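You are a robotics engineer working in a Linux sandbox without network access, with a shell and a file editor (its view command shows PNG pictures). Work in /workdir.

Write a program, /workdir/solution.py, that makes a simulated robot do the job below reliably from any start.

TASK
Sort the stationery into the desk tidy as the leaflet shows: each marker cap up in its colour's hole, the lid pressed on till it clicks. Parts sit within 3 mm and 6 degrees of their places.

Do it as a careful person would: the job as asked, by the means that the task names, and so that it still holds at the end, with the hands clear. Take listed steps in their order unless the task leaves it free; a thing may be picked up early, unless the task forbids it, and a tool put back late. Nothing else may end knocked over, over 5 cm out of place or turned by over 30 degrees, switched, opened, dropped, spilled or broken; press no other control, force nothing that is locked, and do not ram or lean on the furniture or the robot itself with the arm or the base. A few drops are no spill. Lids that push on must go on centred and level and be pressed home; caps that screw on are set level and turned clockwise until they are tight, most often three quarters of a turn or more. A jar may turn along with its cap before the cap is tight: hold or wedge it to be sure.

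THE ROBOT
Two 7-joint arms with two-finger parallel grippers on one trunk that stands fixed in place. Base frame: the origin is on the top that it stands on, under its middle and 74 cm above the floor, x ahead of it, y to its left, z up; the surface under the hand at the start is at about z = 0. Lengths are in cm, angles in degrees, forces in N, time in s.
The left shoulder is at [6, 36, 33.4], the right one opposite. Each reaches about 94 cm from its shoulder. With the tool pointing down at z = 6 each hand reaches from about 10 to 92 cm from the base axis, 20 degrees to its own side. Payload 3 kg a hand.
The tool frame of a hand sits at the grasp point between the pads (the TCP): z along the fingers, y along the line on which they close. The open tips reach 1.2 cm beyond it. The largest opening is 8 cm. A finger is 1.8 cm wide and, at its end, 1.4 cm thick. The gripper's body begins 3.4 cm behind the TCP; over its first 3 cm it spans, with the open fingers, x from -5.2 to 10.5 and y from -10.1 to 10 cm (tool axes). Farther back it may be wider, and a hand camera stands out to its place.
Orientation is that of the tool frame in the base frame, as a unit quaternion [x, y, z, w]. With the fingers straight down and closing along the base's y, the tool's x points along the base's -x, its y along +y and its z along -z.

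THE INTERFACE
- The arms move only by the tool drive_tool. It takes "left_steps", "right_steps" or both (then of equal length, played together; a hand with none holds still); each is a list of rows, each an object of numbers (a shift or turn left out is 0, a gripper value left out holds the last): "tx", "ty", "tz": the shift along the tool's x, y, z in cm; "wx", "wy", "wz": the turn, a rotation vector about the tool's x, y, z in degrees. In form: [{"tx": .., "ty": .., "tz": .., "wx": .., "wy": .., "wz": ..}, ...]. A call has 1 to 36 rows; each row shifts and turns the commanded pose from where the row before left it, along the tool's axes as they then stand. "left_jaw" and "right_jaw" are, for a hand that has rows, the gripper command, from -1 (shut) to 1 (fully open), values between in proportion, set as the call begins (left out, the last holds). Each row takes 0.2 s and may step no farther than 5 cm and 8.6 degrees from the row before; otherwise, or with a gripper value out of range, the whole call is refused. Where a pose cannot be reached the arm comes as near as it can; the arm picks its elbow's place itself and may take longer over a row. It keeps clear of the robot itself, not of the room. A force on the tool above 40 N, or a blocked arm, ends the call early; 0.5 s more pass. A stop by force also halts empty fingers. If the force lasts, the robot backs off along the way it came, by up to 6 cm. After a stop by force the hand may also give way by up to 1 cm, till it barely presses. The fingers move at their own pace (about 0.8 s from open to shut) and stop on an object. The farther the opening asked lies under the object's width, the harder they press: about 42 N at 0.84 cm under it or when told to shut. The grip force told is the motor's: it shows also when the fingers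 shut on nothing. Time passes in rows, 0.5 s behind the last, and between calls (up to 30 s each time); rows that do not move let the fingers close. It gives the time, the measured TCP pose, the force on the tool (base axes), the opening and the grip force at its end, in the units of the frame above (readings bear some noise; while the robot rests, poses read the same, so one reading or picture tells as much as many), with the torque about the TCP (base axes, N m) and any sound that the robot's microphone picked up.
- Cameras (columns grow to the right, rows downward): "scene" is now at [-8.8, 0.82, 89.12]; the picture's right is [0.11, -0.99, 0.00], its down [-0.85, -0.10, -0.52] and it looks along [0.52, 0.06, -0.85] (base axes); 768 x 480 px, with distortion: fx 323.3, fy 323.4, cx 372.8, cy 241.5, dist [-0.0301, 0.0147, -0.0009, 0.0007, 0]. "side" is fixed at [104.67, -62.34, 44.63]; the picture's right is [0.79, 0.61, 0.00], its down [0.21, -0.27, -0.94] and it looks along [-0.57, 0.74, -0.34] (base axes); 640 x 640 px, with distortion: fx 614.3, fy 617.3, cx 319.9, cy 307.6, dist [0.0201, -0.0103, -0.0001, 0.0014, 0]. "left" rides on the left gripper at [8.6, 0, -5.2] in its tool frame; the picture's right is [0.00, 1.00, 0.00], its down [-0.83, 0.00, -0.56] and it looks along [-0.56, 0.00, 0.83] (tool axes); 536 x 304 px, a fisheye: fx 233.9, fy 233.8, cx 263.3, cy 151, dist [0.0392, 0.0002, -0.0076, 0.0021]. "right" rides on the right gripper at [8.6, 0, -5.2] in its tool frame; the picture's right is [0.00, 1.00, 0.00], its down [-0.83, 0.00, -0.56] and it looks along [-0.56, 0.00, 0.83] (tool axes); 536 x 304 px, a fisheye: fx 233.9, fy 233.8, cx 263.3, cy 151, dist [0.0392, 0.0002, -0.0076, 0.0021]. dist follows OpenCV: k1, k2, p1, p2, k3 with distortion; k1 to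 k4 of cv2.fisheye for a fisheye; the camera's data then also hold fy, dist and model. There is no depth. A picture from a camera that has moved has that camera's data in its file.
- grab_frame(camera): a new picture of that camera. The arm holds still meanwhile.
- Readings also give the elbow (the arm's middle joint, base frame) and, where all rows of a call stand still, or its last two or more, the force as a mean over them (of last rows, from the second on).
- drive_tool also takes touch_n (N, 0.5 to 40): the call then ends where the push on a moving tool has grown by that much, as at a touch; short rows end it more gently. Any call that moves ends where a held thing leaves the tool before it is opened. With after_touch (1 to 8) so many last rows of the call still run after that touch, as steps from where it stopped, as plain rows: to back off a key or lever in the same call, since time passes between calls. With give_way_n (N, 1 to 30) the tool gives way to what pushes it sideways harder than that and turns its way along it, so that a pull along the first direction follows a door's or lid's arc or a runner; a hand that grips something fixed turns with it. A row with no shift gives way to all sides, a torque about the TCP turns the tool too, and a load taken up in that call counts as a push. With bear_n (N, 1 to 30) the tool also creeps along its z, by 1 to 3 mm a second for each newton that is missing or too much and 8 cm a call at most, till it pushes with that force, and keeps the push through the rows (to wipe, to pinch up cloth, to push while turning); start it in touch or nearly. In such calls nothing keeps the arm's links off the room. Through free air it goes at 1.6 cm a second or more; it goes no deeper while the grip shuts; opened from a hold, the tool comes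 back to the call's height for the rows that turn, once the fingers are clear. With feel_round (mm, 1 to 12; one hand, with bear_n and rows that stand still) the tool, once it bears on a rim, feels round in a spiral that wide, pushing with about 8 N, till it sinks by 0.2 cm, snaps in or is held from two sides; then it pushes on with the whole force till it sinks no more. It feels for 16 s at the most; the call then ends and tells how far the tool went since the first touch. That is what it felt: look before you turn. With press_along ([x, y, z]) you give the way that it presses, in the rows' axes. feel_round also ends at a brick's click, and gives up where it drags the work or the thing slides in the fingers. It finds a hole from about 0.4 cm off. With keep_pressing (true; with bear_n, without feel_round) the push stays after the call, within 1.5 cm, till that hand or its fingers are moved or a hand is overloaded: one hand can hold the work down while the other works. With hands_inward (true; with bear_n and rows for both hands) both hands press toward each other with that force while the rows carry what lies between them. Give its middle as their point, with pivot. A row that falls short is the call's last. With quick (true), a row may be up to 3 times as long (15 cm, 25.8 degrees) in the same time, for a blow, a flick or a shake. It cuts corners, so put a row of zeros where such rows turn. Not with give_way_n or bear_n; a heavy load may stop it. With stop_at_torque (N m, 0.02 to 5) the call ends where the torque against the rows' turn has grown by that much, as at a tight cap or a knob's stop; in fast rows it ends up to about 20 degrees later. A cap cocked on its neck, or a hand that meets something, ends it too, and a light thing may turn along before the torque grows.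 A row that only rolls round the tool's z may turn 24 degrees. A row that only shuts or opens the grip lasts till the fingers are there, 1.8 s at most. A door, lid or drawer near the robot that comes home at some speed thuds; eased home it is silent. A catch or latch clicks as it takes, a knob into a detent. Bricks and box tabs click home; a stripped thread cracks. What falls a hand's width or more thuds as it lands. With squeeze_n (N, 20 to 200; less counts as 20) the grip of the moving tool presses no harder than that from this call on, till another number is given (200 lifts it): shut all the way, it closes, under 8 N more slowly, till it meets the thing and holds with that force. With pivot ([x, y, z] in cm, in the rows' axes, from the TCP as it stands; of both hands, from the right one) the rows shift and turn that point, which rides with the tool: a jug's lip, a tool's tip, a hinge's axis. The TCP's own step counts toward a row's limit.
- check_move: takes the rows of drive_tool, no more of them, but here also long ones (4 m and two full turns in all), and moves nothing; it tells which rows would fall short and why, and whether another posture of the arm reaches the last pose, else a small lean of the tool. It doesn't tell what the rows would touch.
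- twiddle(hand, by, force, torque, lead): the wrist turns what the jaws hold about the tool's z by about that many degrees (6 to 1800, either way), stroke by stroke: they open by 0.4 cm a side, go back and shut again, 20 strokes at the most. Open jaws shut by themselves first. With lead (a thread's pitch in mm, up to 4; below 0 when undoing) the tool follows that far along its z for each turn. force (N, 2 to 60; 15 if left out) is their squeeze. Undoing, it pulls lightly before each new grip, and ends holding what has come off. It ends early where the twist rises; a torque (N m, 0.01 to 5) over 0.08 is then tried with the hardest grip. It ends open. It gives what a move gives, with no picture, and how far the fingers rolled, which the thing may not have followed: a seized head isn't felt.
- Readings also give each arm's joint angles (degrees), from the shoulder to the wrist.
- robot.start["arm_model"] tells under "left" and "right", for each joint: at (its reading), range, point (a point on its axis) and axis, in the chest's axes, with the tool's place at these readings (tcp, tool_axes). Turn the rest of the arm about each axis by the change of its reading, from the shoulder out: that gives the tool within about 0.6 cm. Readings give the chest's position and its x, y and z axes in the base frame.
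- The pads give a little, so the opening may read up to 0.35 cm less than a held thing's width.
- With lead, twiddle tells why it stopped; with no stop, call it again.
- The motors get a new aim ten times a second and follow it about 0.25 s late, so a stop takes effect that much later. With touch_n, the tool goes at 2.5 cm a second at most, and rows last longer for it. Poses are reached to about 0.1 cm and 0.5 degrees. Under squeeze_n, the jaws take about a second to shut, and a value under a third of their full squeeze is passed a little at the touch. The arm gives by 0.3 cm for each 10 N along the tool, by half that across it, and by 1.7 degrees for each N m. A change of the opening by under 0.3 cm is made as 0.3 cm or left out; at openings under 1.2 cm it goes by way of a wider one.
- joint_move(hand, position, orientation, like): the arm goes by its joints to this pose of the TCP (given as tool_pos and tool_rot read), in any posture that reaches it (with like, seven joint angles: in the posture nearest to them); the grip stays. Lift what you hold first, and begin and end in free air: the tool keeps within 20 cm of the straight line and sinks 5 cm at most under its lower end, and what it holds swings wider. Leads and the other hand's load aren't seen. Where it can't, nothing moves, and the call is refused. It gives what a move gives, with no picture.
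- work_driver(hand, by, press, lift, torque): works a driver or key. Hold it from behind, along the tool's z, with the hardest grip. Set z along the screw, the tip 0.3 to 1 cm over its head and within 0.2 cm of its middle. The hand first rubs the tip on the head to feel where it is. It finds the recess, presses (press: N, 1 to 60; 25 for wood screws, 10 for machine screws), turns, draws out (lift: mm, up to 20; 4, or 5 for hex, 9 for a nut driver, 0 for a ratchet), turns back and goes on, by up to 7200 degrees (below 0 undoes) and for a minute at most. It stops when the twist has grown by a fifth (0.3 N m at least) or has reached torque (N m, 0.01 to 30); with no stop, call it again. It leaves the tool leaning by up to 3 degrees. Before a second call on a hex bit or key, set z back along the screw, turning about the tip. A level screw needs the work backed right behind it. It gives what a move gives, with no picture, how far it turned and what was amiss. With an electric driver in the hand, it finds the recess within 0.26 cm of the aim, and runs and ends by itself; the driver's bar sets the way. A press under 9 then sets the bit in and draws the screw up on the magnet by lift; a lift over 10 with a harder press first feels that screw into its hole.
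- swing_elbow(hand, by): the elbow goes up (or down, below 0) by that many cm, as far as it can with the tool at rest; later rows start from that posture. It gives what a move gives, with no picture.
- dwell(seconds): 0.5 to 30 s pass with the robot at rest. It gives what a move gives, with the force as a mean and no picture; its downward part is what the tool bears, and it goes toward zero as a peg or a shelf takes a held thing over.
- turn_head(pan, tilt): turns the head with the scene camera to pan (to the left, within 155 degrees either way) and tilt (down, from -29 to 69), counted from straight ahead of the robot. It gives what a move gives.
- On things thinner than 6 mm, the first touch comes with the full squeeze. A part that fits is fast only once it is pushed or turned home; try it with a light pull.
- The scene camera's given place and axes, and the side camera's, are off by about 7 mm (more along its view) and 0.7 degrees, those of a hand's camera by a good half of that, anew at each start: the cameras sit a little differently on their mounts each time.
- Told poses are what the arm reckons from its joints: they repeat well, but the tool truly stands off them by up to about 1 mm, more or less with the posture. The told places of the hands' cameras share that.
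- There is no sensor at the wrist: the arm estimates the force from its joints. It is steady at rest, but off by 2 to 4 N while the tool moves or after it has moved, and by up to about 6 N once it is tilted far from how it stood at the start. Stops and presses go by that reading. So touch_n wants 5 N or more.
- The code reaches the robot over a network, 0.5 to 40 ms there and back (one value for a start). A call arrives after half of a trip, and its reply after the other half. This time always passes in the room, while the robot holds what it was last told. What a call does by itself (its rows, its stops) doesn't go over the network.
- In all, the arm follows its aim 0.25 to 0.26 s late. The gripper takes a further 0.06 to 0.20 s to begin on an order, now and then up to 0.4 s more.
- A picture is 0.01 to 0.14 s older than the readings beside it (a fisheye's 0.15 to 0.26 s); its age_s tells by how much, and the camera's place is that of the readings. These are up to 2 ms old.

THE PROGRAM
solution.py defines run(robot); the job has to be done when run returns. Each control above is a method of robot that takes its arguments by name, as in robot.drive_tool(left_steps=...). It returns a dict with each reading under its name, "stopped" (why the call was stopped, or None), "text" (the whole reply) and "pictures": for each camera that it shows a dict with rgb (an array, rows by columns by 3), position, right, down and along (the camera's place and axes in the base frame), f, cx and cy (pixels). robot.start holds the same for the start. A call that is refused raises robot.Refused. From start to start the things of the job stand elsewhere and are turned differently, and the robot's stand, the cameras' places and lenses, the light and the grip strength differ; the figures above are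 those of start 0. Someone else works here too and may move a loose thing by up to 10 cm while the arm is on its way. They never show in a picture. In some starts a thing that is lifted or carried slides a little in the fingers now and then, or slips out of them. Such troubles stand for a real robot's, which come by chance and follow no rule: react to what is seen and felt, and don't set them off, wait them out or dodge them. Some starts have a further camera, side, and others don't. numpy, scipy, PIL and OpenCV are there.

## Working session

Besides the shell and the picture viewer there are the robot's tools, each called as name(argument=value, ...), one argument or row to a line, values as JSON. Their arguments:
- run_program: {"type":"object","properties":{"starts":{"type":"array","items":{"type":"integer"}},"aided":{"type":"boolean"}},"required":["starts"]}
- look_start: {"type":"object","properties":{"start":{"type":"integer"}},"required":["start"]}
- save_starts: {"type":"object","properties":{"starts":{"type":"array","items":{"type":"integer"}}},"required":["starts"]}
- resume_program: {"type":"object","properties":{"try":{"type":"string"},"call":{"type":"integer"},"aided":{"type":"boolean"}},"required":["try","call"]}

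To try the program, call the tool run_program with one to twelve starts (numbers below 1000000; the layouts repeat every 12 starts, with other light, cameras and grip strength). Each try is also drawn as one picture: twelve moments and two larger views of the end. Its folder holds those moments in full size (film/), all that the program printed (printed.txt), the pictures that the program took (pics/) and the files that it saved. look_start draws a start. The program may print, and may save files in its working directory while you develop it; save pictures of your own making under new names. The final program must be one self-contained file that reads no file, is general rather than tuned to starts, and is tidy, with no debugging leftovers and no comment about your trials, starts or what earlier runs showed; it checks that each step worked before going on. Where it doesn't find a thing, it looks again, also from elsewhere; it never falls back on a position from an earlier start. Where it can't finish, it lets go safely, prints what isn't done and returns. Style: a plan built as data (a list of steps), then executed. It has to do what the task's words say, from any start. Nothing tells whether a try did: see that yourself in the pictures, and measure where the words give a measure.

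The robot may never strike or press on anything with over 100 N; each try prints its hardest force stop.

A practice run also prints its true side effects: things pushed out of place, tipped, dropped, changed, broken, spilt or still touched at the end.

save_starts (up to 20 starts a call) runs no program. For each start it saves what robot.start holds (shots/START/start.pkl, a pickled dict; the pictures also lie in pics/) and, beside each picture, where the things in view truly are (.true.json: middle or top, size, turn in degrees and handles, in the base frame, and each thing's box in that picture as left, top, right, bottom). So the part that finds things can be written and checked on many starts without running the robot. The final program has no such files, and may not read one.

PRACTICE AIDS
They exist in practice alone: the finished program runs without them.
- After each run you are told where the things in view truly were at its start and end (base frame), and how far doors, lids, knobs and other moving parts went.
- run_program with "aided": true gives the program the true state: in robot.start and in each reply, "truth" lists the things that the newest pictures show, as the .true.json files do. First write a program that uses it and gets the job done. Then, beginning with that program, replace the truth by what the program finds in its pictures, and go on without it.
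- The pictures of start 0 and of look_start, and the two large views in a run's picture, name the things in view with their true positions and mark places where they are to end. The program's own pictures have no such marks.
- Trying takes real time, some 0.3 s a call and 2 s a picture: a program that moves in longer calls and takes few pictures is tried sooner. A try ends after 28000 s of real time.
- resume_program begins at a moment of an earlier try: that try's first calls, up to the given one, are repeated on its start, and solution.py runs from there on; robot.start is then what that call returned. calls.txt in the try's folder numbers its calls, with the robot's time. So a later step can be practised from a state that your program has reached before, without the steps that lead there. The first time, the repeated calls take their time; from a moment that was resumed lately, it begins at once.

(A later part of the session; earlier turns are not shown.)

```bash
cd /workdir && ls . dev src && wc -l src/*.py && cat src/00_head.py src/10_geometry.py src/20_shapes.py
```

```text
.:
dev
pics
runs
shots
solution.py
src
start0

dev:
all7.sh
build.py
cal.pkl
cam.py
crops.py
e1.py
e2.py
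e3.py
explib.py
fake.py
leaf.py
leaf2.py
lg.sh
lib.py
model.py
mont.py
off.py
p1.py
p2.py
p3.py
p4.py
panel7.png
panel8.png
panel9.png
rectv.py
room120.pkl
room121.pkl
room122.pkl
room123.pkl
room124.pkl
room125.pkl
room126.pkl
room127.pkl
room128.pkl
room129.pkl
room130.pkl
room131.pkl
sm.py
st.py
sub.py
survey.pkl
survey.py
t1.py
t10.py
t11.py
t12.py
t13.py
t14.py
t15.py
t16.py
t17.py
t18.py
t19.py
t2.py
t20.py
t21.py
t3.py
t4.py
t5.py
t6.py
t7.py
t8.py
t9.py
wrap.py

src:
00_head.py
10_geometry.py
20_shapes.py
25_vision.py
30_chain.py
35_hand.py
40_plan.py
50_job.py
   16 src/00_head.py
  100 src/10_geometry.py
  241 src/20_shapes.py
  473 src/25_vision.py
   73 src/30_chain.py
  105 src/35_hand.py
   97 src/40_plan.py
  427 src/50_job.py
 1532 total
"""Sort the stationery into the desk tidy, in the order of the leaflet.

The hands' cameras find each thing by fitting a model of its edges and colours. Every step of PLAN is looked at,
picked up, lined up over its place, set down and looked at again; what isn't right is done over.
"""
import contextlib
import copy
import functools
import itertools
from dataclasses import dataclass

import cv2
import numpy as np
from scipy.optimize import linear_sum_assignment
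from scipy.spatial.transform import Rotation


# ---------------------------------------------------------------- geometry (cm, degrees)

X, Y, Z = np.eye(3)


def unit(v):
    v = np.asarray(v, float)
    return v / (np.linalg.norm(v, axis=-1, keepdims=True) + 1e-12)


def shift(x=0.0, y=0.0, z=0.0):
    T = np.eye(4)
    T[:3, 3] = x, y, z
    return T


def turn(axis, degrees):
    T = np.eye(4)
    T[:3, :3] = cv2.Rodrigues(np.radians(degrees) * np.asarray(axis, float))[0]
    return T


DOWN = turn(Y, 180)


def frame(rotation, position):
    T = np.eye(4)
    T[:3, :3], T[:3, 3] = rotation, position
    return T


def inverse(T):
    return frame(T[:3, :3].T, -T[:3, :3].T @ T[:3, 3])


def apply(T, points):
    return np.asarray(points, float) @ T[:3, :3].T + T[:3, 3]


def rotation_vector(R):
    return Rotation.from_matrix(R[:3, :3]).as_rotvec()


def from_twist(twist):
    return frame(cv2.Rodrigues(np.array(twist[3:], float))[0], twist[:3])


def to_twist(T):
    return np.r_[T[:3, 3], rotation_vector(T)]


def gap(A, B):
    """Distance and angle between two poses."""
    twist = to_twist(inverse(A) @ B)
    return np.linalg.norm(twist[:3]), np.degrees(np.linalg.norm(twist[3:]))


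def blend(A, B, share):
    twist = to_twist(inverse(A) @ B)
    return A @ from_twist(twist * share)


def heading(T):
    return np.degrees(np.arctan2(T[1, 0], T[0, 0]))


def lean(T):
    return np.degrees(np.arccos(np.clip(T[2, 2], -1, 1)))


def box(x, y, z):
    """A box as (middle, half size); each extent is a pair, or a half size about zero."""
    span = np.array([(-e, e) if np.isscalar(e) else sorted(e) for e in (x, y, z)], float)
    return np.array([span.mean(1), (span[:, 1] - span[:, 0]) / 2])


def hidden(eye, points, boxes):
    """Which points lie behind one of the boxes, seen from the eye (all in the boxes' frame)."""
    way = points - eye
    way = np.where(np.abs(way) < 1e-9, 1e-9, way)[:, None]
    a = (boxes[:, 0] - boxes[:, 1] - eye) / way
    b = (boxes[:, 0] + boxes[:, 1] - eye) / way
    enter, leave = np.minimum(a, b).max(2), np.maximum(a, b).min(2)
    return ((enter < leave) & (leave > 0) & (enter < 1)).any(1)


def box_distance(points, boxes):
    """Signed distance of each point from the nearest box."""
    q = np.abs(points[:, None] - boxes[:, 0]) - boxes[:, 1]
    return (np.linalg.norm(np.maximum(q, 0), axis=2) + np.minimum(q.max(2), 0)).min(1)


def box_edges(boxes, step=0.9):
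    """Points along the edges of boxes."""
    points = []
    for (middle, half), axis, signs in itertools.product(boxes, range(3), itertools.product((1, -1), repeat=2)):
        along = np.linspace(-1, 1, 2 + int(2 * half[axis] / step))
        points.append(middle + half * np.roll(np.c_[along, np.tile(signs, (len(along), 1))], axis, 1))
    return np.unique(np.vstack(points).round(3), axis=0)
# ---------------------------------------------------------------- what the things look like

CONVEX, OUTLINE, CONCAVE, FLAT, SIDE, BAND = range(6)
BROAD = np.full(3, np.nan)  # the step across a face that is never too narrow to be told from its neighbour
SIGNS = list(itertools.product((1, -1), repeat=2))
COLOURS = ["wood", "brown", "paper", "frost", "white", "black", "pink", "lime", "red", "green", "blue"]


class Shape:
    """The edges, coloured spots and boxes of one kind of thing. Its origin is the middle of its foot."""

    def __init__(self, turns, boxes, hides_itself=False, rests=(shift(),)):
        self.turns, self.hides_itself, self.rests = turns, hides_itself, rests
        self.spins = [turn(Z, 360 / turns * k) for k in range(turns)]
        self.boxes = np.array(boxes)
        self.hull = box_edges(self.boxes)
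        low, high = self.hull.min(0), self.hull.max(0)
        self.middle, self.half = (low + high) / 2, (high - low) / 2
        self.edges, self.spots = np.zeros((0, 20)), np.zeros((0, 7))

    def joined(self, parts):
        """This shape with others in it, each given with its pose, as one."""
        whole = copy.copy(self)
        whole.hides_itself = self.hides_itself or bool(parts)
        for shape, pose in parts:
            ways = (shape.edges[:, 3:18].reshape(-1, 5, 3) @ pose[:3, :3].T).reshape(-1, 15)
            boxes = np.stack([apply(pose, shape.boxes[:, 0]), shape.boxes[:, 1] @ np.abs(pose[:3, :3]).T], 1)
            whole.edges = np.vstack([whole.edges, np.c_[apply(pose, shape.edges[:, :3]), ways, shape.edges[:, 18:]]])
            whole.boxes = np.vstack([whole.boxes, boxes])
        return whole

    def edge(self, point, way, one, other, kind, radius=0.0):
        """A point of an edge between two faces, each given as (normal, step across the face)."""
        self.edges = np.vstack([self.edges, np.r_[point, unit(way), unit(one[0]), one[1], unit(other[0]), other[1], kind, radius]])

    def line(self, a, b, one, other, kind=CONVEX, trim=0.3, radius=0.0, step=0.35):
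        a, way = np.array(a, float), np.subtract(b, a)
        length = np.linalg.norm(way)
        count = max(1, int((length - 2 * trim) / max(step, length / 30)))
        for along in trim + (np.arange(count) + 0.5) / count * (length - 2 * trim):
            self.edge(a + way * along / length, way, one, other, kind, radius)

    def rim(self, x, half_x, half_y, z, top, side, kind=CONVEX, out=1, up=1, trim=0.3):
        """A level rectangle of edges, between a face that looks up or down and walls that look out or in."""
        sense = 1 if kind == CONCAVE else -1
        for way, across, along in ((X, half_x, half_y), (-X, half_x, half_y), (Y, half_y, half_x), (-Y, half_y, half_x)):
            middle, half = np.array([x, 0, z]) + way * across, np.cross(Z, way) * along
            faces = (Z * up, sense * out * way * top), (out * way, sense * up * Z * side)
            self.line(middle - half, middle + half, *faces, kind, min(trim, 0.8 * along))

    def uprights(self, half_x, half_y, low, high, kind=CONVEX):
        for a, b in SIGNS:
            faces = (a * X, -2 * b * half_y * Y), (b * Y, -2 * a * half_x * X)
            self.line([a * half_x, b * half_y, low], [a * half_x, b * half_y, high], *faces, kind)

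    def block(self, half_x, half_y, low, high, top=9.0):
        self.rim(0, half_x, half_y, high, min(top, 2 * half_x, 2 * half_y), high - low)
        self.rim(0, half_x, half_y, low, 2 * min(half_x, half_y), high - low, up=-1)
        if high - low > 1:
            self.uprights(half_x, half_y, low, high)

    def paint(self, colour, xs, ys, zs, normal=Z):
        for point in itertools.product(xs, ys, zs):
            self.spots = np.vstack([self.spots, np.r_[point, normal, COLOURS.index(colour)]])


def walls(x, y, z, inner_x, inner_y):
    """Four boxes round an opening; all extents are pairs."""
    return [box((x[0], inner_x[0]), y, z), box((inner_x[1], x[1]), y, z),
            box(inner_x, (y[0], inner_y[0]), z), box(inner_x, (inner_y[1], y[1]), z)]


def base_shape():
    boxes = walls((-17, -6.5), (-6, 6), (1, 1.8), (-15.7, -7.9), (-3.9, 3.9))
    boxes += walls((-6.5, 17), (-6, 6), (1, 1.8), (-5.1, 15.5), (-4.7, 4.7))
    shape = Shape(1, boxes + [box(17, 6, (0, 1))], hides_itself=True)
    shape.block(17, 6, 0, 1.8, top=1.2)
    for x, half_x, half_y in ((-11.8, 3.9, 3.9), (5.2, 10.3, 4.7)):
        shape.rim(x, half_x, half_y, 1.8, 1.2, 0.8, out=-1)
        shape.rim(x, half_x, half_y, 1.0, 5, 0.8, CONCAVE, out=-1)
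    shape.paint("wood", np.linspace(-15, 15, 7), (-5.3, 5.3), [1.8])
    return shape


def pot_shape():
    boxes = walls((-3.75, 3.75), (-3.75, 3.75), (0, 9), (-3.5, 3.5), (-3.5, 3.5)) + [box(3.5, 3.5, (0, 0.4))]
    shape = Shape(4, boxes, hides_itself=True)
    shape.rim(0, 3.78, 3.78, 8.93, 7, 9, OUTLINE, trim=0.7)
    shape.rim(0, 3.73, 3.73, 0, 7, 9, OUTLINE, up=-1, trim=0.7)
    shape.rim(0, 3.48, 3.48, 8.93, 0.3, 9, out=-1, trim=0.7)
    shape.uprights(3.68, 3.68, 0.5, 8.3, OUTLINE)
    shape.paint("black", (-2, 0, 2), (-2, 0, 2), [0.5])
    shape.paint("black", (-3.5, 3.5), (-3.5, 3.5), (3, 6, 8.5), 0 * Z)
    return shape


HOLES = {"black": (-1.8, 1.8), "blue": (1.8, 1.8), "red": (-1.8, -1.8), "green": (1.8, -1.8)}


def grid_shape():
    shape = Shape(1, [box(3.9, 3.9, (2.2, 2.58)), box(3.25, 3.25, (0, 2.2)), box(0.46, 0.46, (2.58, 4.35))], hides_itself=True)
    shape.block(3.9, 3.9, 2.2, 2.58)
    shape.rim(0, 3.25, 3.25, 0, 6, 2, up=-1, trim=0.8)
    for colour, (x, y) in HOLES.items():
        for count, angle in enumerate(np.radians(np.arange(0, 360, 22.5))):
            out = np.array([np.cos(angle), np.sin(angle), 0])
            for radius, inside, outside in ((1.5, 0.48, 0.5), (1.02, 1.0, 0.48)):
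                shape.edge([x, y, 2.58] + radius * out, np.cross(Z, out), (Z, -inside * out), (Z, outside * out), FLAT)
            if count % 2:
                shape.paint(colour, [x + 1.26 * out[0]], [y + 1.26 * out[1]], [2.6])
    for x, y in ((3.4, 3.4), (3.2, 0), (0, 3.2)):
        shape.paint("white", {x, -x}, {y, -y}, [2.6])
    return shape


def marker_shape(colour):
    boxes = [box(x, y, (0, 13.5)) for x, y in ((0.81, 0.3), (0.6, 0.6), (0.3, 0.81))]
    shape = Shape(16, boxes, rests=[shift(z=0.85) @ turn(X, -90) @ shift(z=-6.75)])
    free = (Z, BROAD), (Z, BROAD)
    for radius in (0.84, -0.84):
        shape.line(0.5 * Z, 12.8 * Z, *free, SIDE, radius=radius)
    for (z, radius, up), angle in itertools.product(((13.49, 0.73, Z), (0.07, 0.62, -Z)), np.radians(np.arange(0, 360, 22.5))):
        out = np.array([np.cos(angle), np.sin(angle), 0])
        shape.edge(z * Z + radius * out, np.cross(Z, out), (up, -out), (out, -up), OUTLINE)
    for z, side in itertools.product((1.19, 4.03, 6.59, 9.15), np.linspace(-0.55, 0.55, 6)):
        shape.edge(z * Z, Z, *free, BAND, side)
    for out in (X, Y, -X, -Y):
        shape.paint(colour, [0.7 * out[0]], [0.7 * out[1]], (5.0, 5.3, 5.6, 10.2, 10.8, 11.4, 12.0, 12.6), out)
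        shape.paint("white", [0.7 * out[0]], [0.7 * out[1]], (2.2, 2.6, 3.0, 7.6, 7.9, 8.3), out)
    shape.paint(colour, (-0.2, 0.2), (-0.2, 0.2), [13.5])
    return shape


def case_shape():
    boxes = walls((-10.2, 10.2), (-4.6, 4.6), (0, 4.6), (-9.95, 9.95), (-4.35, 4.35)) + [box(9.95, 4.35, (0, 0.4))]
    shape = Shape(2, boxes)
    shape.rim(0, 10.21, 4.6, 4.55, 9, 4, OUTLINE, trim=1.2)
    shape.rim(0, 10.19, 4.57, 0, 9, 4, OUTLINE, up=-1, trim=1.2)
    shape.paint("frost", np.linspace(-9, 9, 7), (-3.5, 0, 3.5), [2.3], 0 * Z)
    return shape


def lid_shape():
    shape = Shape(2, [box(10.55, 4.95, (0, 1.1)), box(3, 0.71, (1.1, 2.8))])
    shape.rim(0, 10.58, 4.97, 0.95, 9, 9, OUTLINE, trim=1.3)
    shape.rim(0, 10.58, 4.97, 0, 9, 9, OUTLINE, up=-1, trim=1.3)
    shape.rim(0, 3, 0.71, 2.69, 1.4, 1.5, OUTLINE, trim=0.6)
    shape.rim(0, 3, 0.71, 1.16, 1.4, 1.5, OUTLINE, up=-1, trim=0.6)
    shape.paint("frost", np.linspace(-9.5, 9.5, 7), (-3.8, 3.8), [1.1])
    return shape


def divider_shape():
    """A plate with a light top edge, of which the corners and the part that stands out of the holder are described."""
    shape = Shape(2, [box(0.1, 4.25, (0, 3.9))], rests=[shift(z=0.5), shift(z=0.1) @ turn(Y, 90) @ shift(z=-1.95)])
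    for a, b in SIGNS:
        shape.line([0.11 * a, 0, 3.88], [0.11 * a, 4.24 * b, 3.88], (a * X + 0.25 * Z, BROAD), (a * X, BROAD), trim=0.15)
        shape.line([0.11 * a, 4.24 * b, 1.3], [0.11 * a, 4.24 * b, 3.8], (a * X, BROAD), (b * Y, BROAD), OUTLINE, 0.1)
        for z, up in ((3.88, Z), (0, -Z)):
            shape.edge([0.02 * a, 4.14 * b, z], X, (up, BROAD), (b * Y, BROAD), OUTLINE)
    shape.paint("black", [0], (-3.5, -1.7, 0, 1.7, 3.5), (1.8, 2.5, 3.2), 0 * Z)
    return shape


def memo_shape():
    shape = Shape(2, [box(2.55, 3.8, (0, 1.7))])
    shape.block(2.56, 3.81, 0, 1.69)
    shape.paint("pink", (-1.9, 0, 1.9), np.linspace(-3.1, 3.1, 5), [1.7])
    return shape


def clip_shape(colour):
    """A foldback clip as it lies: the wedge toward -y, the wires toward +y."""
    shape = Shape(1, [box(2.05, (-3.55, -0.95), (0, 1.6)), box(1.0, (-0.95, 3.55), (0, 0.7))])
    ridge, lip, heel = np.array([0, -3.46, 1.65]), np.array([0, -0.92, 0.74]), np.array([0, -3.58, 0])
    slope, half, chin = np.cross(X, lip - ridge), 2.07 * X, lip - 0.3 * Z
    shape.line(ridge - half, ridge + half, (slope, lip - ridge), (-Y, heel - ridge))
    shape.line(heel - half, heel + half, (-Z, 2 * Y), (-Y, ridge - heel))
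    shape.line(lip - half, lip + half, (slope, BROAD), (Y, BROAD), OUTLINE)
    shape.line(chin - half, chin + half, (-Z, BROAD), (Y, BROAD), OUTLINE)
    for side in (1, -1):
        shape.line(ridge + side * half, lip + side * half, (slope, -side * 4 * X), (side * X, -0.7 * Z))
        shape.line(ridge + side * half, heel + side * half, (-Y, -side * 4 * X), (side * X, 1.5 * Y))
        wire = [(0.92, -0.9, 0.6), (0.4, 1.45, 0.4), (0.97, 2.6, 0.3), (0.85, 3.15, 0.25), (0.0, 3.5, 0.2)]
        for a, b in zip(wire, wire[1:]):
            shape.line(np.multiply(a, (side, 1, 1)), np.multiply(b, (side, 1, 1)), (Z, BROAD), (Z, BROAD), FLAT, 0.0)
    for y, z in ((-2.9, 1.45), (-2.2, 1.2), (-1.5, 0.95)):
        shape.paint(colour, (-1.5, -0.5, 0.5, 1.5), [y], [z], 0 * Z)
    return shape


def leaflet_shape():
    """The sheet on its stand, facing +x when upright, with the frames of its print."""
    shape = Shape(1, [box((-3, 0), 21, (0, 29.7))], rests=[shift(z=-0.6) @ turn(Y, -30)])
    for left, right, low, high in ((-21, 21, 0, 29.7), (-10.1, 10.1, 9.7, 18.5), (5.55, 19.4, 2.2, 7.0)):
        corners = [(0, left, low), (0, right, low), (0, right, high), (0, left, high)]
        for a, b in zip(corners, corners[1:] + corners[:1]):
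            across = 3 * unit(np.cross(X, np.subtract(b, a)))
            shape.line(a, b, (X, across), (X, -across), FLAT)
    shape.paint("paper", [0], (-20.5, -9, 3, 13, 20.5), (1.4, 8.5), X)
    shape.paint("brown", [0], (6, 7, 8.5, 9.7), (2.6, 6.6), X)
    return shape


SHAPES = {
    "base": base_shape(), "case": case_shape(), "lid": lid_shape(),
    "pot": pot_shape(), "grid": grid_shape(),
    "first memo block": memo_shape(), "second memo block": memo_shape(),
    **{colour + " marker": marker_shape(colour) for colour in HOLES},
    "pink clip": clip_shape("pink"), "green clip": clip_shape("lime"),
    "first divider": divider_shape(), "second divider": divider_shape(),
    "leaflet": leaflet_shape(), "holder": Shape(2, [box(3.4, 5, (0, 1.6))]),
}


def fingers_shape():
    """The edges of the pads that a hand's own camera sees while its fingers stand wide open."""
    shape = Shape(1, [box(0.9, 5.4, 0.9)])
    edges = [((0.88, 4.15, 0.905), (0.88, 4.85, 0.905)), ((0.88, 4.945, 0.8), (0.88, 4.945, -0.4)),
             ((0.63, 4.85, -0.6), (-0.67, 4.85, -0.6)), ((-0.82, 4.15, -0.635), (-0.82, 4.75, -0.635))]
    for side, ends in itertools.product((1, -1), edges):
        shape.line(*np.multiply(ends, (1, side, 1)), (X, BROAD), (X, BROAD), FLAT, 0.0, step=0.2)
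    return shape


FINGERS = fingers_shape()


def hand_boxes(opening):
    """The gripper in its tool frame: fingers, body and camera."""
    boxes = [box(3.2, 10, (-10, -3.4)), box((-5.3, -3), 2.2, (-8.2, -4.2)), box(5, 5, (-24, -10)),
             box((3, 11), 1.6, (-8.6, -3.9))]
    for side in (1, -1):
        for inner, outer, z in ((0, 1.4, (-0.9, 1.2)), (0.4, 2.0, (-1.6, -0.9)), (0.8, 2.6, (-3.4, -1.6))):
            boxes.append(box(0.95, (side * (opening / 2 + inner), side * (opening / 2 + outer)), z))
    return np.array(boxes)


@functools.cache
def hand_body(opening):
    return hand_boxes(opening), box_edges(hand_boxes(opening))
```

```bash
cd /workdir && cat src/25_vision.py
```

```text
# ---------------------------------------------------------------- pictures

BOARD, WALL = 0.9, 70.0
BENCH = (20, -45), (82, 68)
LANDMARKS = ("base", "case", "lid", "grid", "first memo block", "second memo block", "red marker", "green marker", "blue marker")
SURE, ENOUGH = 0.6, 25  # the merit from which a fit is believed, and the count of edges
SHADE = (-0.07, 0.08, -0.24)
LOOKS = {  # middle and spread of log(red / green), log(blue / green) and log(brightness), taken against the wood
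    "wood": ((0.03, -0.07, -0.1), (0.05, 0.07, 0.25)), "paper": ((-0.08, 0.2, 0.25), (0.05, 0.05, 0.2)),
    "brown": ((0.2, -0.2, -0.55), (0.08, 0.12, 0.25)),
    "frost": ((-0.2, 0.27, 0.24), (0.045, 0.04, 0.12)), "white": ((-0.16, 0.23, 0.45), (0.05, 0.04, 0.16)),
    "black": ((-0.15, 0.22, -1.15), (0.1, 0.12, 0.3)), "pink": ((0.3, 0.28, 0.1), (0.05, 0.04, 0.25)),
    "lime": ((-0.27, -0.37, -0.2), (0.05, 0.06, 0.25)), "red": ((0.75, 0.16, -0.3), (0.15, 0.07, 0.25)),
    "green": ((-0.8, -0.15, -0.35), (0.16, 0.1, 0.25)), "blue": ((-0.38, 0.88, -0.25), (0.1, 0.14, 0.25)),
}


class View:
    """One picture of a hand's camera. The camera stands at told @ hand.mount @ offset, with a known drift taken out of told."""

    def __init__(self, picture, hand, drift=shift()):
        self.hand, self.tool, self.known_drift = hand, inverse(drift) @ hand.pose, drift
        axes = Rotation.from_matrix(np.transpose([picture["right"], picture["down"], picture["along"]]))
        self.told, self.offset = inverse(drift) @ frame(axes.as_matrix(), picture["position"]), np.eye(4)
        self.focal, self.centre = np.array([picture["f"], picture["fy"]]), np.array([picture["cx"], picture["cy"]])
        self.bend = np.r_[picture["dist"][3::-1], 1]
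        image = cv2.GaussianBlur(np.asarray(picture["rgb"], np.float32), (0, 0), 0.6)
        height, width = image.shape[:2]
        self.field = cv2.circle(np.zeros((height, width), np.uint8), (width // 2, height // 2), int(0.47 * width), 1, -1)
        cv2.rectangle(self.field, (0, 0), (width - 1, height - 1), 0, 7)
        lens = inverse(self.tool) @ self.told @ hand.mount
        pixels = np.dstack(np.meshgrid(np.arange(1, width, 2), np.arange(1, height, 2)))
        parts = np.array([box(2.3, 10.3, (-10, -3.3)), *hand_boxes(hand.opening)[4:] + [[0], [0.15]]])
        covered = hidden(lens[:3, 3], apply(lens, 30 * self.rays(pixels.reshape(-1, 2))), parts).reshape(pixels.shape[:2])
        self.open = self.field * cv2.resize(1 - covered.astype(np.uint8), (width, height), interpolation=cv2.INTER_NEAREST)
        red, green, blue = np.log(image + 8).transpose(2, 0, 1)
        self.tints = np.dstack([red - green, blue - green, (red + green + blue) / 3])
        warm, pale = self.tints[..., 0], self.tints[..., 1]
        woody = (warm > -0.1) & (warm < 0.4) & (pale < -0.1) & (pale > -0.8) & (green > 3.6)
        self.tints -= np.median(self.tints[woody], axis=0) if woody.sum() > 1000 else (0.15, -0.35, 4.7)
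        self.image = image * 110 / np.median(image[woody] if woody.sum() > 1000 else image)

    @property
    def camera(self):
        return self.told @ self.hand.mount @ self.offset

    @property
    def drift(self):
        """Takes a pose in the room to the pose that the arm has to be told, near where it stood."""
        return self.known_drift @ self.told @ self.hand.mount @ inverse(self.camera)

    def nudge(self, twist):
        self.offset = self.offset @ from_twist(twist)

    def project(self, points):
        radius = np.hypot(points[..., 0], points[..., 1]) + 1e-9
        angle = np.minimum(np.arctan2(radius, points[..., 2]), 1.4)
        return points[..., :2] * (angle * np.polyval(self.bend, angle ** 2) / radius)[..., None] * self.focal + self.centre

    def rays(self, pixels):
        flat, angles = (pixels - self.centre) / self.focal, np.linspace(0, 1.4, 50)
        angle = np.interp(np.linalg.norm(flat, axis=1), angles * np.polyval(self.bend, angles ** 2), angles)
        return np.c_[unit(flat) * np.sin(angle)[:, None], np.cos(angle)]

    def shows(self, pixels, shape=None):
        return sample(self.field if shape is FINGERS else self.open, pixels) > 0


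def sample(image, pixels):
    if not pixels.size:
        return np.zeros(pixels.shape[:-1] + image.shape[2:])
    flat = pixels.reshape(len(pixels), -1, 2).astype(np.float32)
    values = cv2.remap(image, flat[..., 0], flat[..., 1], cv2.INTER_LINEAR, borderMode=cv2.BORDER_REPLICATE)
    return values.reshape(pixels.shape[:-1] + image.shape[2:])


def likeness(tints, colour):
    """How well tints fit a colour, in the light or in shade, from 0 to 1."""
    middle, scatter = np.array(LOOKS[colour], np.float32)
    off, shade = (tints - middle) / scatter, np.float32(SHADE) / scatter
    return np.exp(-np.maximum((off ** 2).sum(-1) - (off @ shade) ** 2 / (1 + shade @ shade) - 4, 0) / 8)


def facing_edges(shape, eye):
    """The edges of a shape that an eye (in the shape's frame) faces: points, ways, steps across both faces."""
    point, way, one, across_one, other, across_other = (shape.edges[:, i:i + 3] for i in range(0, 18, 3))
    kind, radius = shape.edges[:, 18], shape.edges[:, 19:]
    ray = unit(eye - point)
    sees_one, sees_other = (ray * one).sum(1) > 0, (ray * other).sum(1) > 0
    keep = np.select([kind == CONVEX, kind == OUTLINE, kind >= SIDE], [sees_one | sees_other, sees_one != sees_other, True],
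                     sees_one & sees_other)
    keep &= np.abs((ray * way).sum(1)) < 0.94
    aside = unit(np.cross(way, ray))
    out = np.cross(aside, way) * np.sqrt(np.maximum(1 - radius ** 2, 0)) + aside * radius
    band = (kind == BAND)[:, None]
    point = point + np.where(band, 0.84 * out, aside * radius)
    way = np.where(band, np.cross(way, out), way)
    plain = (sees_one & sees_other & (kind < SIDE))[:, None]
    return point[keep], way[keep], np.where(plain, [across_one, across_other], np.nan)[:, keep]


class Thing:
    """A thing in the room: it has a pose, or a grip (its pose in the tool frame) while a hand holds it."""

    def __init__(self, name, shape, hand=None, grip=None):
        self.name, self.shape, self.hand, self.grip = name, shape, hand, grip
        self.pose = self.parent = self.first_grip = self.origin = None

    @property
    def middle(self):
        return apply(self.pose, self.shape.middle)

    def like(self, pose):
        """Of the poses in which it looks as it does, the one that is turned most like the given one."""
        return min((self.pose @ spin for spin in self.shape.spins), key=lambda own: gap(own, pose)[1])

    def seen_from(self, view):
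        if self.hand:
            tool = view.tool if self.hand is view.hand else self.hand.pose
            return inverse(view.told @ view.hand.mount) @ tool @ self.grip
        return inverse(view.camera) @ self.pose

    def pivot(self):
        """The frame in which it is nudged, seen from the thing: the tool's, or level through its middle."""
        return inverse(self.grip) if self.hand else inverse(self.pose) @ shift(*self.middle)

    def nudge(self, twist):
        if self.hand:
            self.grip = from_twist(twist) @ self.grip
        else:
            self.pose = shift(*self.middle) @ from_twist(twist) @ shift(*-self.middle) @ self.pose


def spread(across, up, tilt, yaw):
    return np.r_[across, across, up, np.radians([tilt, tilt, yaw])]


MOUNT = spread(0.35, 0.35, 0.4, 0.4)
JITTER = spread(0.05, 0.05, 0.08, 0.08)
LEVEL = spread(0.35, 0.005, 0.05, 3)
FREE = spread(0.35, 0.25, 4, 3)


class Sight:
    """The edges of one thing in one picture, and how strong the picture's edges are to either side of each."""

    def __init__(self, view, thing, others, reach):
        self.view, self.thing, self.others = view, thing, others
        self.pose = thing.seen_from(view)
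        point, way, across = facing_edges(thing.shape, inverse(self.pose)[:3, 3])
        pixel = view.project(apply(self.pose, point))
        along = unit(view.project(apply(self.pose, point + 0.05 * way)) - pixel)
        normal = along[:, ::-1] * (-1, 1)
        widths = ((view.project(apply(self.pose, point + across)) - pixel) * normal).sum(2)
        keep = self.in_sight(point) & ~(np.abs(widths) < 2.5).any(0)
        self.point, self.pixel, self.normal, along = point[keep], pixel[keep], normal[keep], along[keep]
        self.count = len(self.point)
        if self.count:
            seen = apply(self.pose, self.point)
            self.slope = np.stack([((view.project(seen + 1e-3 * axis) - self.pixel) * self.normal).sum(1) / 1e-3
                                   for axis in np.eye(3)], 1)
            steps = np.arange(-reach - 1, reach + 1.1, 0.5)
            strip = (self.pixel[:, None, None] + steps[:, None, None] * self.normal[:, None, None]
                     + np.arange(-2, 3)[:, None] * along[:, None, None])
            profile = sample(view.image, strip).mean(2)
            self.steps, self.strength = steps[2:-2], np.linalg.norm(profile[:, 4:] - profile[:, :-4], axis=2) / 2

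    def in_sight(self, points):
        seen = apply(self.pose, points)
        keep = self.view.shows(self.view.project(seen), self.thing.shape) & (np.linalg.norm(seen, axis=1) < 50)
        nearer = seen - 0.3 * unit(seen)
        for other in self.others:
            if keep.any() and (other is not self.thing or other.shape.hides_itself):
                back = inverse(other.seen_from(self.view))
                keep[keep] = ~hidden(back[:3, 3], apply(back, nearer[keep]), other.shape.boxes - [[0], [0.07]])
        return keep

    def lever(self, loose):
        """Pixels by which each edge moves for a twist of the thing, or else of the camera."""
        pivot, sense = (self.thing.pivot(), 1) if loose is self.thing else (inverse(self.pose), -1)
        slope = sense * self.slope @ (self.pose @ pivot)[:3, :3]
        return np.c_[slope, np.cross(apply(inverse(pivot), self.point), slope)]

    def misses(self):
        """How far off the nearest edge of the picture lies for each, and how far that can be trusted."""
        before, at, after = self.strength[:, :-2], self.strength[:, 1:-1], self.strength[:, 2:]
        steps = self.steps[1:-1]
        merit = np.where((at >= before) & (at > after), np.minimum(at, 25) * np.exp(-1.4 * (steps / steps[-1]) ** 2), 0)
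        best = np.arange(self.count), merit.argmax(1)
        miss = steps[best[1]] + 0.25 * (before - after)[best] / np.minimum((before - 2 * at + after)[best], -1e-6)
        trust = np.where(merit[best] > 0, np.clip((at[best] - 2) / 8, 0, 1), 0)
        return np.where(trust > 0, miss, 0), trust

    def colours(self):
        """The colour that each spot in sight should have, and how well it has it."""
        spots = self.thing.shape.spots
        facing = (unit(inverse(self.pose)[:3, 3] - spots[:, :3]) * spots[:, 3:6]).sum(1)
        spots = spots[self.in_sight(spots[:, :3]) & ((facing > 0.2) | (facing == 0))]
        tints = sample(self.view.tints, self.view.project(apply(self.pose, spots[:, :3])))
        return [(spot[6], likeness(tint, COLOURS[int(spot[6])])) for tint, spot in zip(tints, spots)]


class Chart:
    """Pictures laid over each other on level planes, to find things from above."""

    CELL, LEVEL = 0.3, 0.6

    def __init__(self, views, low, high):
        self.views, self.layers = views, {}
        self.places = np.dstack(np.meshgrid(*(np.arange(a, b, self.CELL) for a, b in zip(low, high)), indexing="ij"))

    def layer(self, level, colour):
        """How well each place on a plane fits a colour or, with none, its edges by twice their angle."""
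        if (level, colour) not in self.layers:
            points = np.dstack([self.places, np.full(self.places.shape[:2], level * self.LEVEL)])
            total, weights = 0, 0.1
            for view in self.views:
                seen = apply(inverse(view.camera), points)
                pixels = view.project(seen)
                weight = view.shows(pixels) * (30 / np.maximum(np.linalg.norm(seen, axis=2), 22)) ** 4
                if colour:
                    value = likeness(sample(view.tints, pixels), colour)
                else:
                    along_x, along_y = np.gradient(sample(view.image, pixels), axis=(0, 1))
                    double = ((along_x + 1j * along_y) ** 2).sum(2)
                    value = double / (np.abs(double) + 30)
                total, weights = total + weight * value, weights + weight
            value = total / weights
            self.layers[level, colour] = [cv2.GaussianBlur(part.astype(np.float32), (0, 0), 0.9) for part in (value.real, value.imag)]
        return self.layers[level, colour]

    def candidates(self, shape, rest, count):
        """The likeliest poses of a shape that stands as given, at any place and heading."""
        point, way, _ = facing_edges(shape, apply(inverse(rest), [0, 0, 35]))
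        point, way, normals = apply(rest, point), way @ rest[:3, :3].T, shape.spots[:, 3:6]
        spots = shape.spots[normals @ rest[2, :3] >= 0.45 * np.linalg.norm(normals, axis=1)]
        usable = np.flatnonzero((np.abs(way[:, 2]) < 0.9) & (point[:, 2] < rest[2, 3] + 10.5))
        usable = usable[np.linspace(0, len(usable) - 1, 50).astype(int)]
        reach = np.linalg.norm(point[:, :2], axis=1).max()
        border, size = int(reach / self.CELL) + 8, self.places.shape[:2]
        period = 360 / (shape.turns if lean(rest) < 1 else 1)
        yaws = np.linspace(0, period, int(period / min(10, 45 / reach)), endpoint=False)
        scores = np.zeros((len(yaws), size[0] + 2 * border, size[1] + 2 * border), np.float32)
        for score, yaw in zip(scores, yaws):
            def add(place, value, share):
                i, j = border - np.rint(place[:2] / self.CELL).astype(int)
                score[i:i + size[0], j:j + size[1]] += np.float32(share) * value

            spin = turn(Z, yaw)
            for place, (x, y, _) in zip(apply(spin, point[usable]), apply(spin, way[usable])):
                double = -complex(x, y) ** 2 / (x * x + y * y) / len(usable)
                for part, share in zip(self.layer(round(place[2] / self.LEVEL), None), (double.real, double.imag)):
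                    add(place, part, share)
            for place, spot in zip(apply(spin @ rest, spots[:, :3]), spots):
                add(place, self.layer(round(place[2] / self.LEVEL), COLOURS[int(spot[6])])[0], 0.6 / len(spots))
        scores, found = scores[:, border:-border, border:-border], []
        for _ in range(count):
            k, i, j = np.unravel_index(scores.argmax(), scores.shape)
            found.append((scores[k, i, j], shift(*self.places[i, j]) @ turn(Z, yaws[k]) @ rest))
            near = np.abs((yaws - yaws[k] + period / 2) % period - period / 2) < 30
            scores[near, max(i - 7, 0):i + 8, max(j - 7, 0):j + 8] = -1
        return found


class Room:
    """Where the things are, as far as the pictures have told."""

    def __init__(self):
        self.things = {name: Thing(name, shape) for name, shape in SHAPES.items()}

    def __getitem__(self, name):
        return self.things[name]

    def known(self):
        return [thing for thing in self.things.values() if thing.hand or thing.pose is not None]

    def riders(self, thing):
        """All that has been put into a thing."""
        return [rider for child in self.known() if child.parent is thing for rider in [child, *self.riders(child)]]

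    def tidy(self):
        return [self["base"], *self.riders(self["base"])]

    @contextlib.contextmanager
    def as_one(self, thing):
        """Within this, a thing and its riders count as one piece; if that is lost, it is taken to stand as it stood."""
        shape, before = thing.shape, thing.pose
        places = {rider: inverse(before) @ rider.pose for rider in self.riders(thing)}
        thing.shape = shape.joined([(rider.shape, place) for rider, place in places.items()])
        for rider in places:
            rider.pose = None
        yield
        thing.shape, thing.pose = shape, before if places and thing.pose is None else thing.pose
        for rider, place in places.items():
            rider.pose = thing.pose @ place

    def sights(self, views, things, reach):
        others = [thing for thing in self.known() if thing.name != "leaflet"]
        sights = [Sight(view, thing, others, reach) for view in views for thing in things if thing.hand in (None, view.hand)]
        return [sight for sight in sights if sight.count > 3]

    def support(self, thing, views):
        """The shares of a thing's edges and colours that the pictures bear out, and how many edges they show."""
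        sights = self.sights(views, [thing], 3)
        if not sights:
            return 0.0, 0.0, 0
        miss, trust = np.hstack([sight.misses() for sight in sights])
        spots = np.reshape([spot for sight in sights for spot in sight.colours()], (-1, 2))
        colours = [(spots[spots[:, 0] == colour, 1].sum() + 0.6) / ((spots[:, 0] == colour).sum() + 1) for colour in set(spots[:, 0])]
        return np.mean(np.minimum(2 * trust, 1) / (1 + (miss / 1.2) ** 4)), min(colours, default=0.6), len(miss)

    def catch(self, loose, doubt, views, things):
        """Move a thing or a view to where most edges meet edges of the pictures, up to some two doubts away."""
        sights = self.sights(views, things, 2)
        if not sights:
            return
        swing = np.linalg.norm(np.vstack([sight.lever(loose) for sight in sights]) * doubt, axis=1)
        sights = self.sights(views, things, np.clip(np.ceil(2.5 * np.percentile(swing, 80)), 4, 40))
        lever, steps = np.vstack([sight.lever(loose) for sight in sights]), sights[0].steps
        strength = np.vstack([sight.strength for sight in sights]).astype(np.float32)
        merit = np.maximum(strength - 0.7 * cv2.blur(strength, (15, 1)), 0)
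        merit = cv2.GaussianBlur(merit / (merit + 4), (0, 0), sigmaX=1.5, sigmaY=1e-3)
        rows = np.arange(len(lever))[::1 + len(lever) // 400]
        dice = np.random.default_rng(0)
        tries = dice.normal(size=(3000, 6))
        for width in (0.3, 0.2, 0.12, 0.07, 0.04, 0.02):
            column = np.clip(np.rint(2 * ((tries * doubt) @ lever[rows].T - steps[0])), 0, len(steps) - 1).astype(int)
            score = merit[rows, column].mean(1) - 0.004 * (tries ** 2).sum(1)
            best = tries[np.argsort(-score)[:int(100 * width) + 1]]
            tries = np.vstack([best, np.repeat(best, 1200 // len(best), 0)])
            tries[len(best):] += width * dice.normal(size=tries[len(best):].shape)
        loose.nudge(best[0] * doubt)

    def fit(self, doubts, views, things, reaches=(4, 3, 2)):
        """Fit things, views and cameras (each with how far it may be off) to the pictures' edges, by least squares."""
        columns = {loose: np.arange(6) + 6 * count for count, loose in enumerate(doubts)}
        stiffness = np.hstack(list(doubts.values())) ** -2
        total = np.hstack([to_twist(loose.offset) if loose in views else np.zeros(6) for loose in doubts])
        for reach in reaches:
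            matrix, pull = np.diag(stiffness), -stiffness * total
            for sight in self.sights(views, things, reach):
                moving = [sight.thing, sight.view.hand] + ([] if sight.thing.hand else [sight.view])
                moving = [loose for loose in moving if loose in doubts]
                if moving:
                    miss, trust = sight.misses()
                    weight = 3 * trust / (1 + (4 * miss / reach) ** 2) / (1 + sight.count / 100)
                    lever = np.hstack([sight.lever(loose) for loose in moving])
                    where = np.hstack([columns[loose] for loose in moving])
                    matrix[np.ix_(where, where)] += lever.T @ (lever * weight[:, None])
                    pull[where] += lever.T @ (weight * miss)
            step = np.linalg.solve(matrix, pull)
            total += step
            for loose, where in columns.items():
                loose.nudge(step[where])

    def calibrate(self, views, reaches):
        """Find how the cameras truly sit on the hands, from pictures of the open fingers and the known things."""
        mounts = {view.hand: MOUNT for view in views}
        doubts = {**mounts, **{thing: spread(0.6, 0.01, 0.05, 2) for thing in self.known()}, **{view: JITTER for view in views}}
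        self.fit(doubts, views, self.known() + [hand.fingers for hand in mounts], reaches)

    def align(self, view, things, doubt, slack):
        """True the place of one picture's camera on things that stand still, if it shows enough of them."""
        if sum(sight.count for sight in self.sights([view], things, 2)) > ENOUGH:
            self.catch(view, doubt, [view], things)
            self.fit({view: slack}, [view], things)

    def taken(self, thing):
        """Whether a thing's middle lies where another thing is known to be."""
        for other in self.known():
            if other is not thing and not other.hand and other.name not in ("holder", "leaflet"):
                outline = other.shape.boxes if other.parent else np.array([[other.shape.middle, other.shape.half]])
                if box_distance(apply(inverse(other.pose), [thing.middle]), outline)[0] < 0.25:
                    return True
        return False

    def merit(self, thing, views):
        """How well the pictures bear out a thing's pose, from 0 to 1."""
        edges, colours, count = self.support(thing, views)
        return edges * min(1.0, colours / 0.6) * count / (count + 3)

    def refine(self, thing, views, doubt):
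        """Fit a thing from near where it is taken to be. Tells the merit."""
        self.catch(thing, doubt, views, [thing])
        self.fit({thing: doubt}, views, [thing])
        return self.merit(thing, views)

    def trials(self, thing, chart, stands, doubt):
        """The best fits of a thing on a chart, as (rank, merit, pose): where it is taken to be, and where it seems to be."""
        guesses = sorted((guess for stand in stands for guess in chart.candidates(thing.shape, stand, 6)), key=lambda guess: -guess[0])
        if thing.pose is not None:
            guesses.insert(0, (guesses[0][0] + 0.1, thing.pose))
        trials = []
        for likelihood, thing.pose in guesses:
            if len(trials) < 3 + len(stands) and not self.taken(thing):
                merit = self.refine(thing, chart.views, doubt)
                if not self.taken(thing):
                    trials.append((merit + 0.5 * likelihood, merit, thing.pose))
        thing.pose = None
        return trials

    def search(self, thing, chart, stands, doubt):
        """Find a thing on a chart. Where it isn't found, its pose is None."""
        _, merit, pose = max(self.trials(thing, chart, stands, doubt), key=lambda trial: trial[0], default=(0, 0, None))
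        thing.pose = pose if merit > SURE else None
        return merit > SURE

    def assign(self, things, chart, doubt, least):
        """Find several things that lie on the board, each at a site of its own, so that they fit best all told."""
        for thing in things:
            thing.pose = None
        sites, poses, ranks = [], {}, np.zeros((len(things), 4 * len(things)))
        for row, thing in enumerate(things):
            for rank, merit, pose in self.trials(thing, chart, [shift(z=BOARD) @ thing.shape.rests[0]], doubt):
                sites.append(apply(pose, thing.shape.middle)[:2])
                column = np.argmax(np.linalg.norm(sites - sites[-1], axis=1) < min(2.4, thing.shape.half[:2].min() + 1))
                if merit > least and rank > ranks[row, column]:
                    ranks[row, column], poses[row, column] = rank, pose
        for row, column in zip(*linear_sum_assignment(-ranks)):
            things[row].pose = poses.get((row, column))

    def rest(self, thing, views, floor=shift(z=BOARD), rests=None, favour=0.07):
        """Where a thing may as well be at rest on a floor as the way it was fitted, take it to be so. Tells the merit."""
        merit, fitted, shape = self.merit(thing, views), thing.pose, thing.shape
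        stands = ((inverse(floor) @ fitted @ spin @ inverse(rest), rest) for rest in rests or shape.rests for spin in shape.spins)
        stand, rest = min(stands, key=lambda pair: round(lean(pair[0]), 3))
        if lean(stand) < 14 and abs(stand[2, 3]) < 0.7:
            level = floor @ turn(Z, heading(stand)) @ rest
            thing.pose = shift(*(apply(fitted, shape.middle) - apply(level, shape.middle))[:2]) @ level
            if self.refine(thing, views, LEVEL) < merit - favour:
                thing.pose = fitted
        return self.merit(thing, views)

    def survey(self, above, aslant):
        """Find the things and true the cameras, from pictures of the whole bench."""
        views = above + aslant
        for hand in dict.fromkeys(view.hand for view in views):
            self.catch(hand, MOUNT * (1, 1, 1, 0, 0, 0), views, [hand.fingers])
        self.assign([self[name] for name in LANDMARKS], Chart(above, *BENCH), LEVEL, 0.3)
        self.calibrate(above, (8, 6, 4, 3))
        for view in aslant:
            self.align(view, self.known(), spread(0.5, 0.4, 0.3, 0.3), spread(3, 3, 1, 1))
        self.calibrate(views, (4, 4, 4, 3, 3, 2))
        self.assign([thing for thing in self.things.values() if len(thing.shape.edges)], Chart(views, *BENCH), FREE, SURE)
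        for thing in self.known():
            self.rest(thing, views)
        self.calibrate(views, (3, 2, 2))
        first, second = self["first divider"].pose, self["second divider"].pose
        if first is not None and second is not None:
            self["holder"].pose = shift(*(first + second)[:2, 3] / 2, BOARD) @ turn(Z, heading(first))

    def clearance(self, tool, opening, load=None, grip=None, skip=()):
        """The least distance from the gripper, with a load if given, to the things of the room."""
        bodies = [(tool, *hand_body(round(opening, 1)))]
        if load:
            bodies.append((tool @ grip, load.shape.boxes, load.shape.hull))
        least = 5.0
        for pose, boxes, hull in bodies:
            points = apply(pose, hull)
            least = min(least, WALL - points[:, 1].max())
            for thing in self.known():
                if not thing.hand and thing is not load and thing not in skip:
                    inside = apply(inverse(thing.pose), points)
                    near = (np.abs(inside - thing.shape.middle) < thing.shape.half + least + 1).all(1)
                    if near.any():
                        least = min(least, box_distance(inside[near], thing.shape.boxes).min(),
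                                    box_distance(apply(inverse(pose) @ thing.pose, thing.shape.hull), boxes).min())
        return least

    def elbow_room(self, points):
        """The least distance from the forearm and the wrist to the board and the things."""
        gaps = [box_distance(apply(inverse(thing.pose), points), thing.shape.boxes).min() for thing in self.known() if not thing.hand]
        return min(gaps + [points[:, 2].min() - BOARD, WALL - points[:, 1].max()]) - 6.5
```

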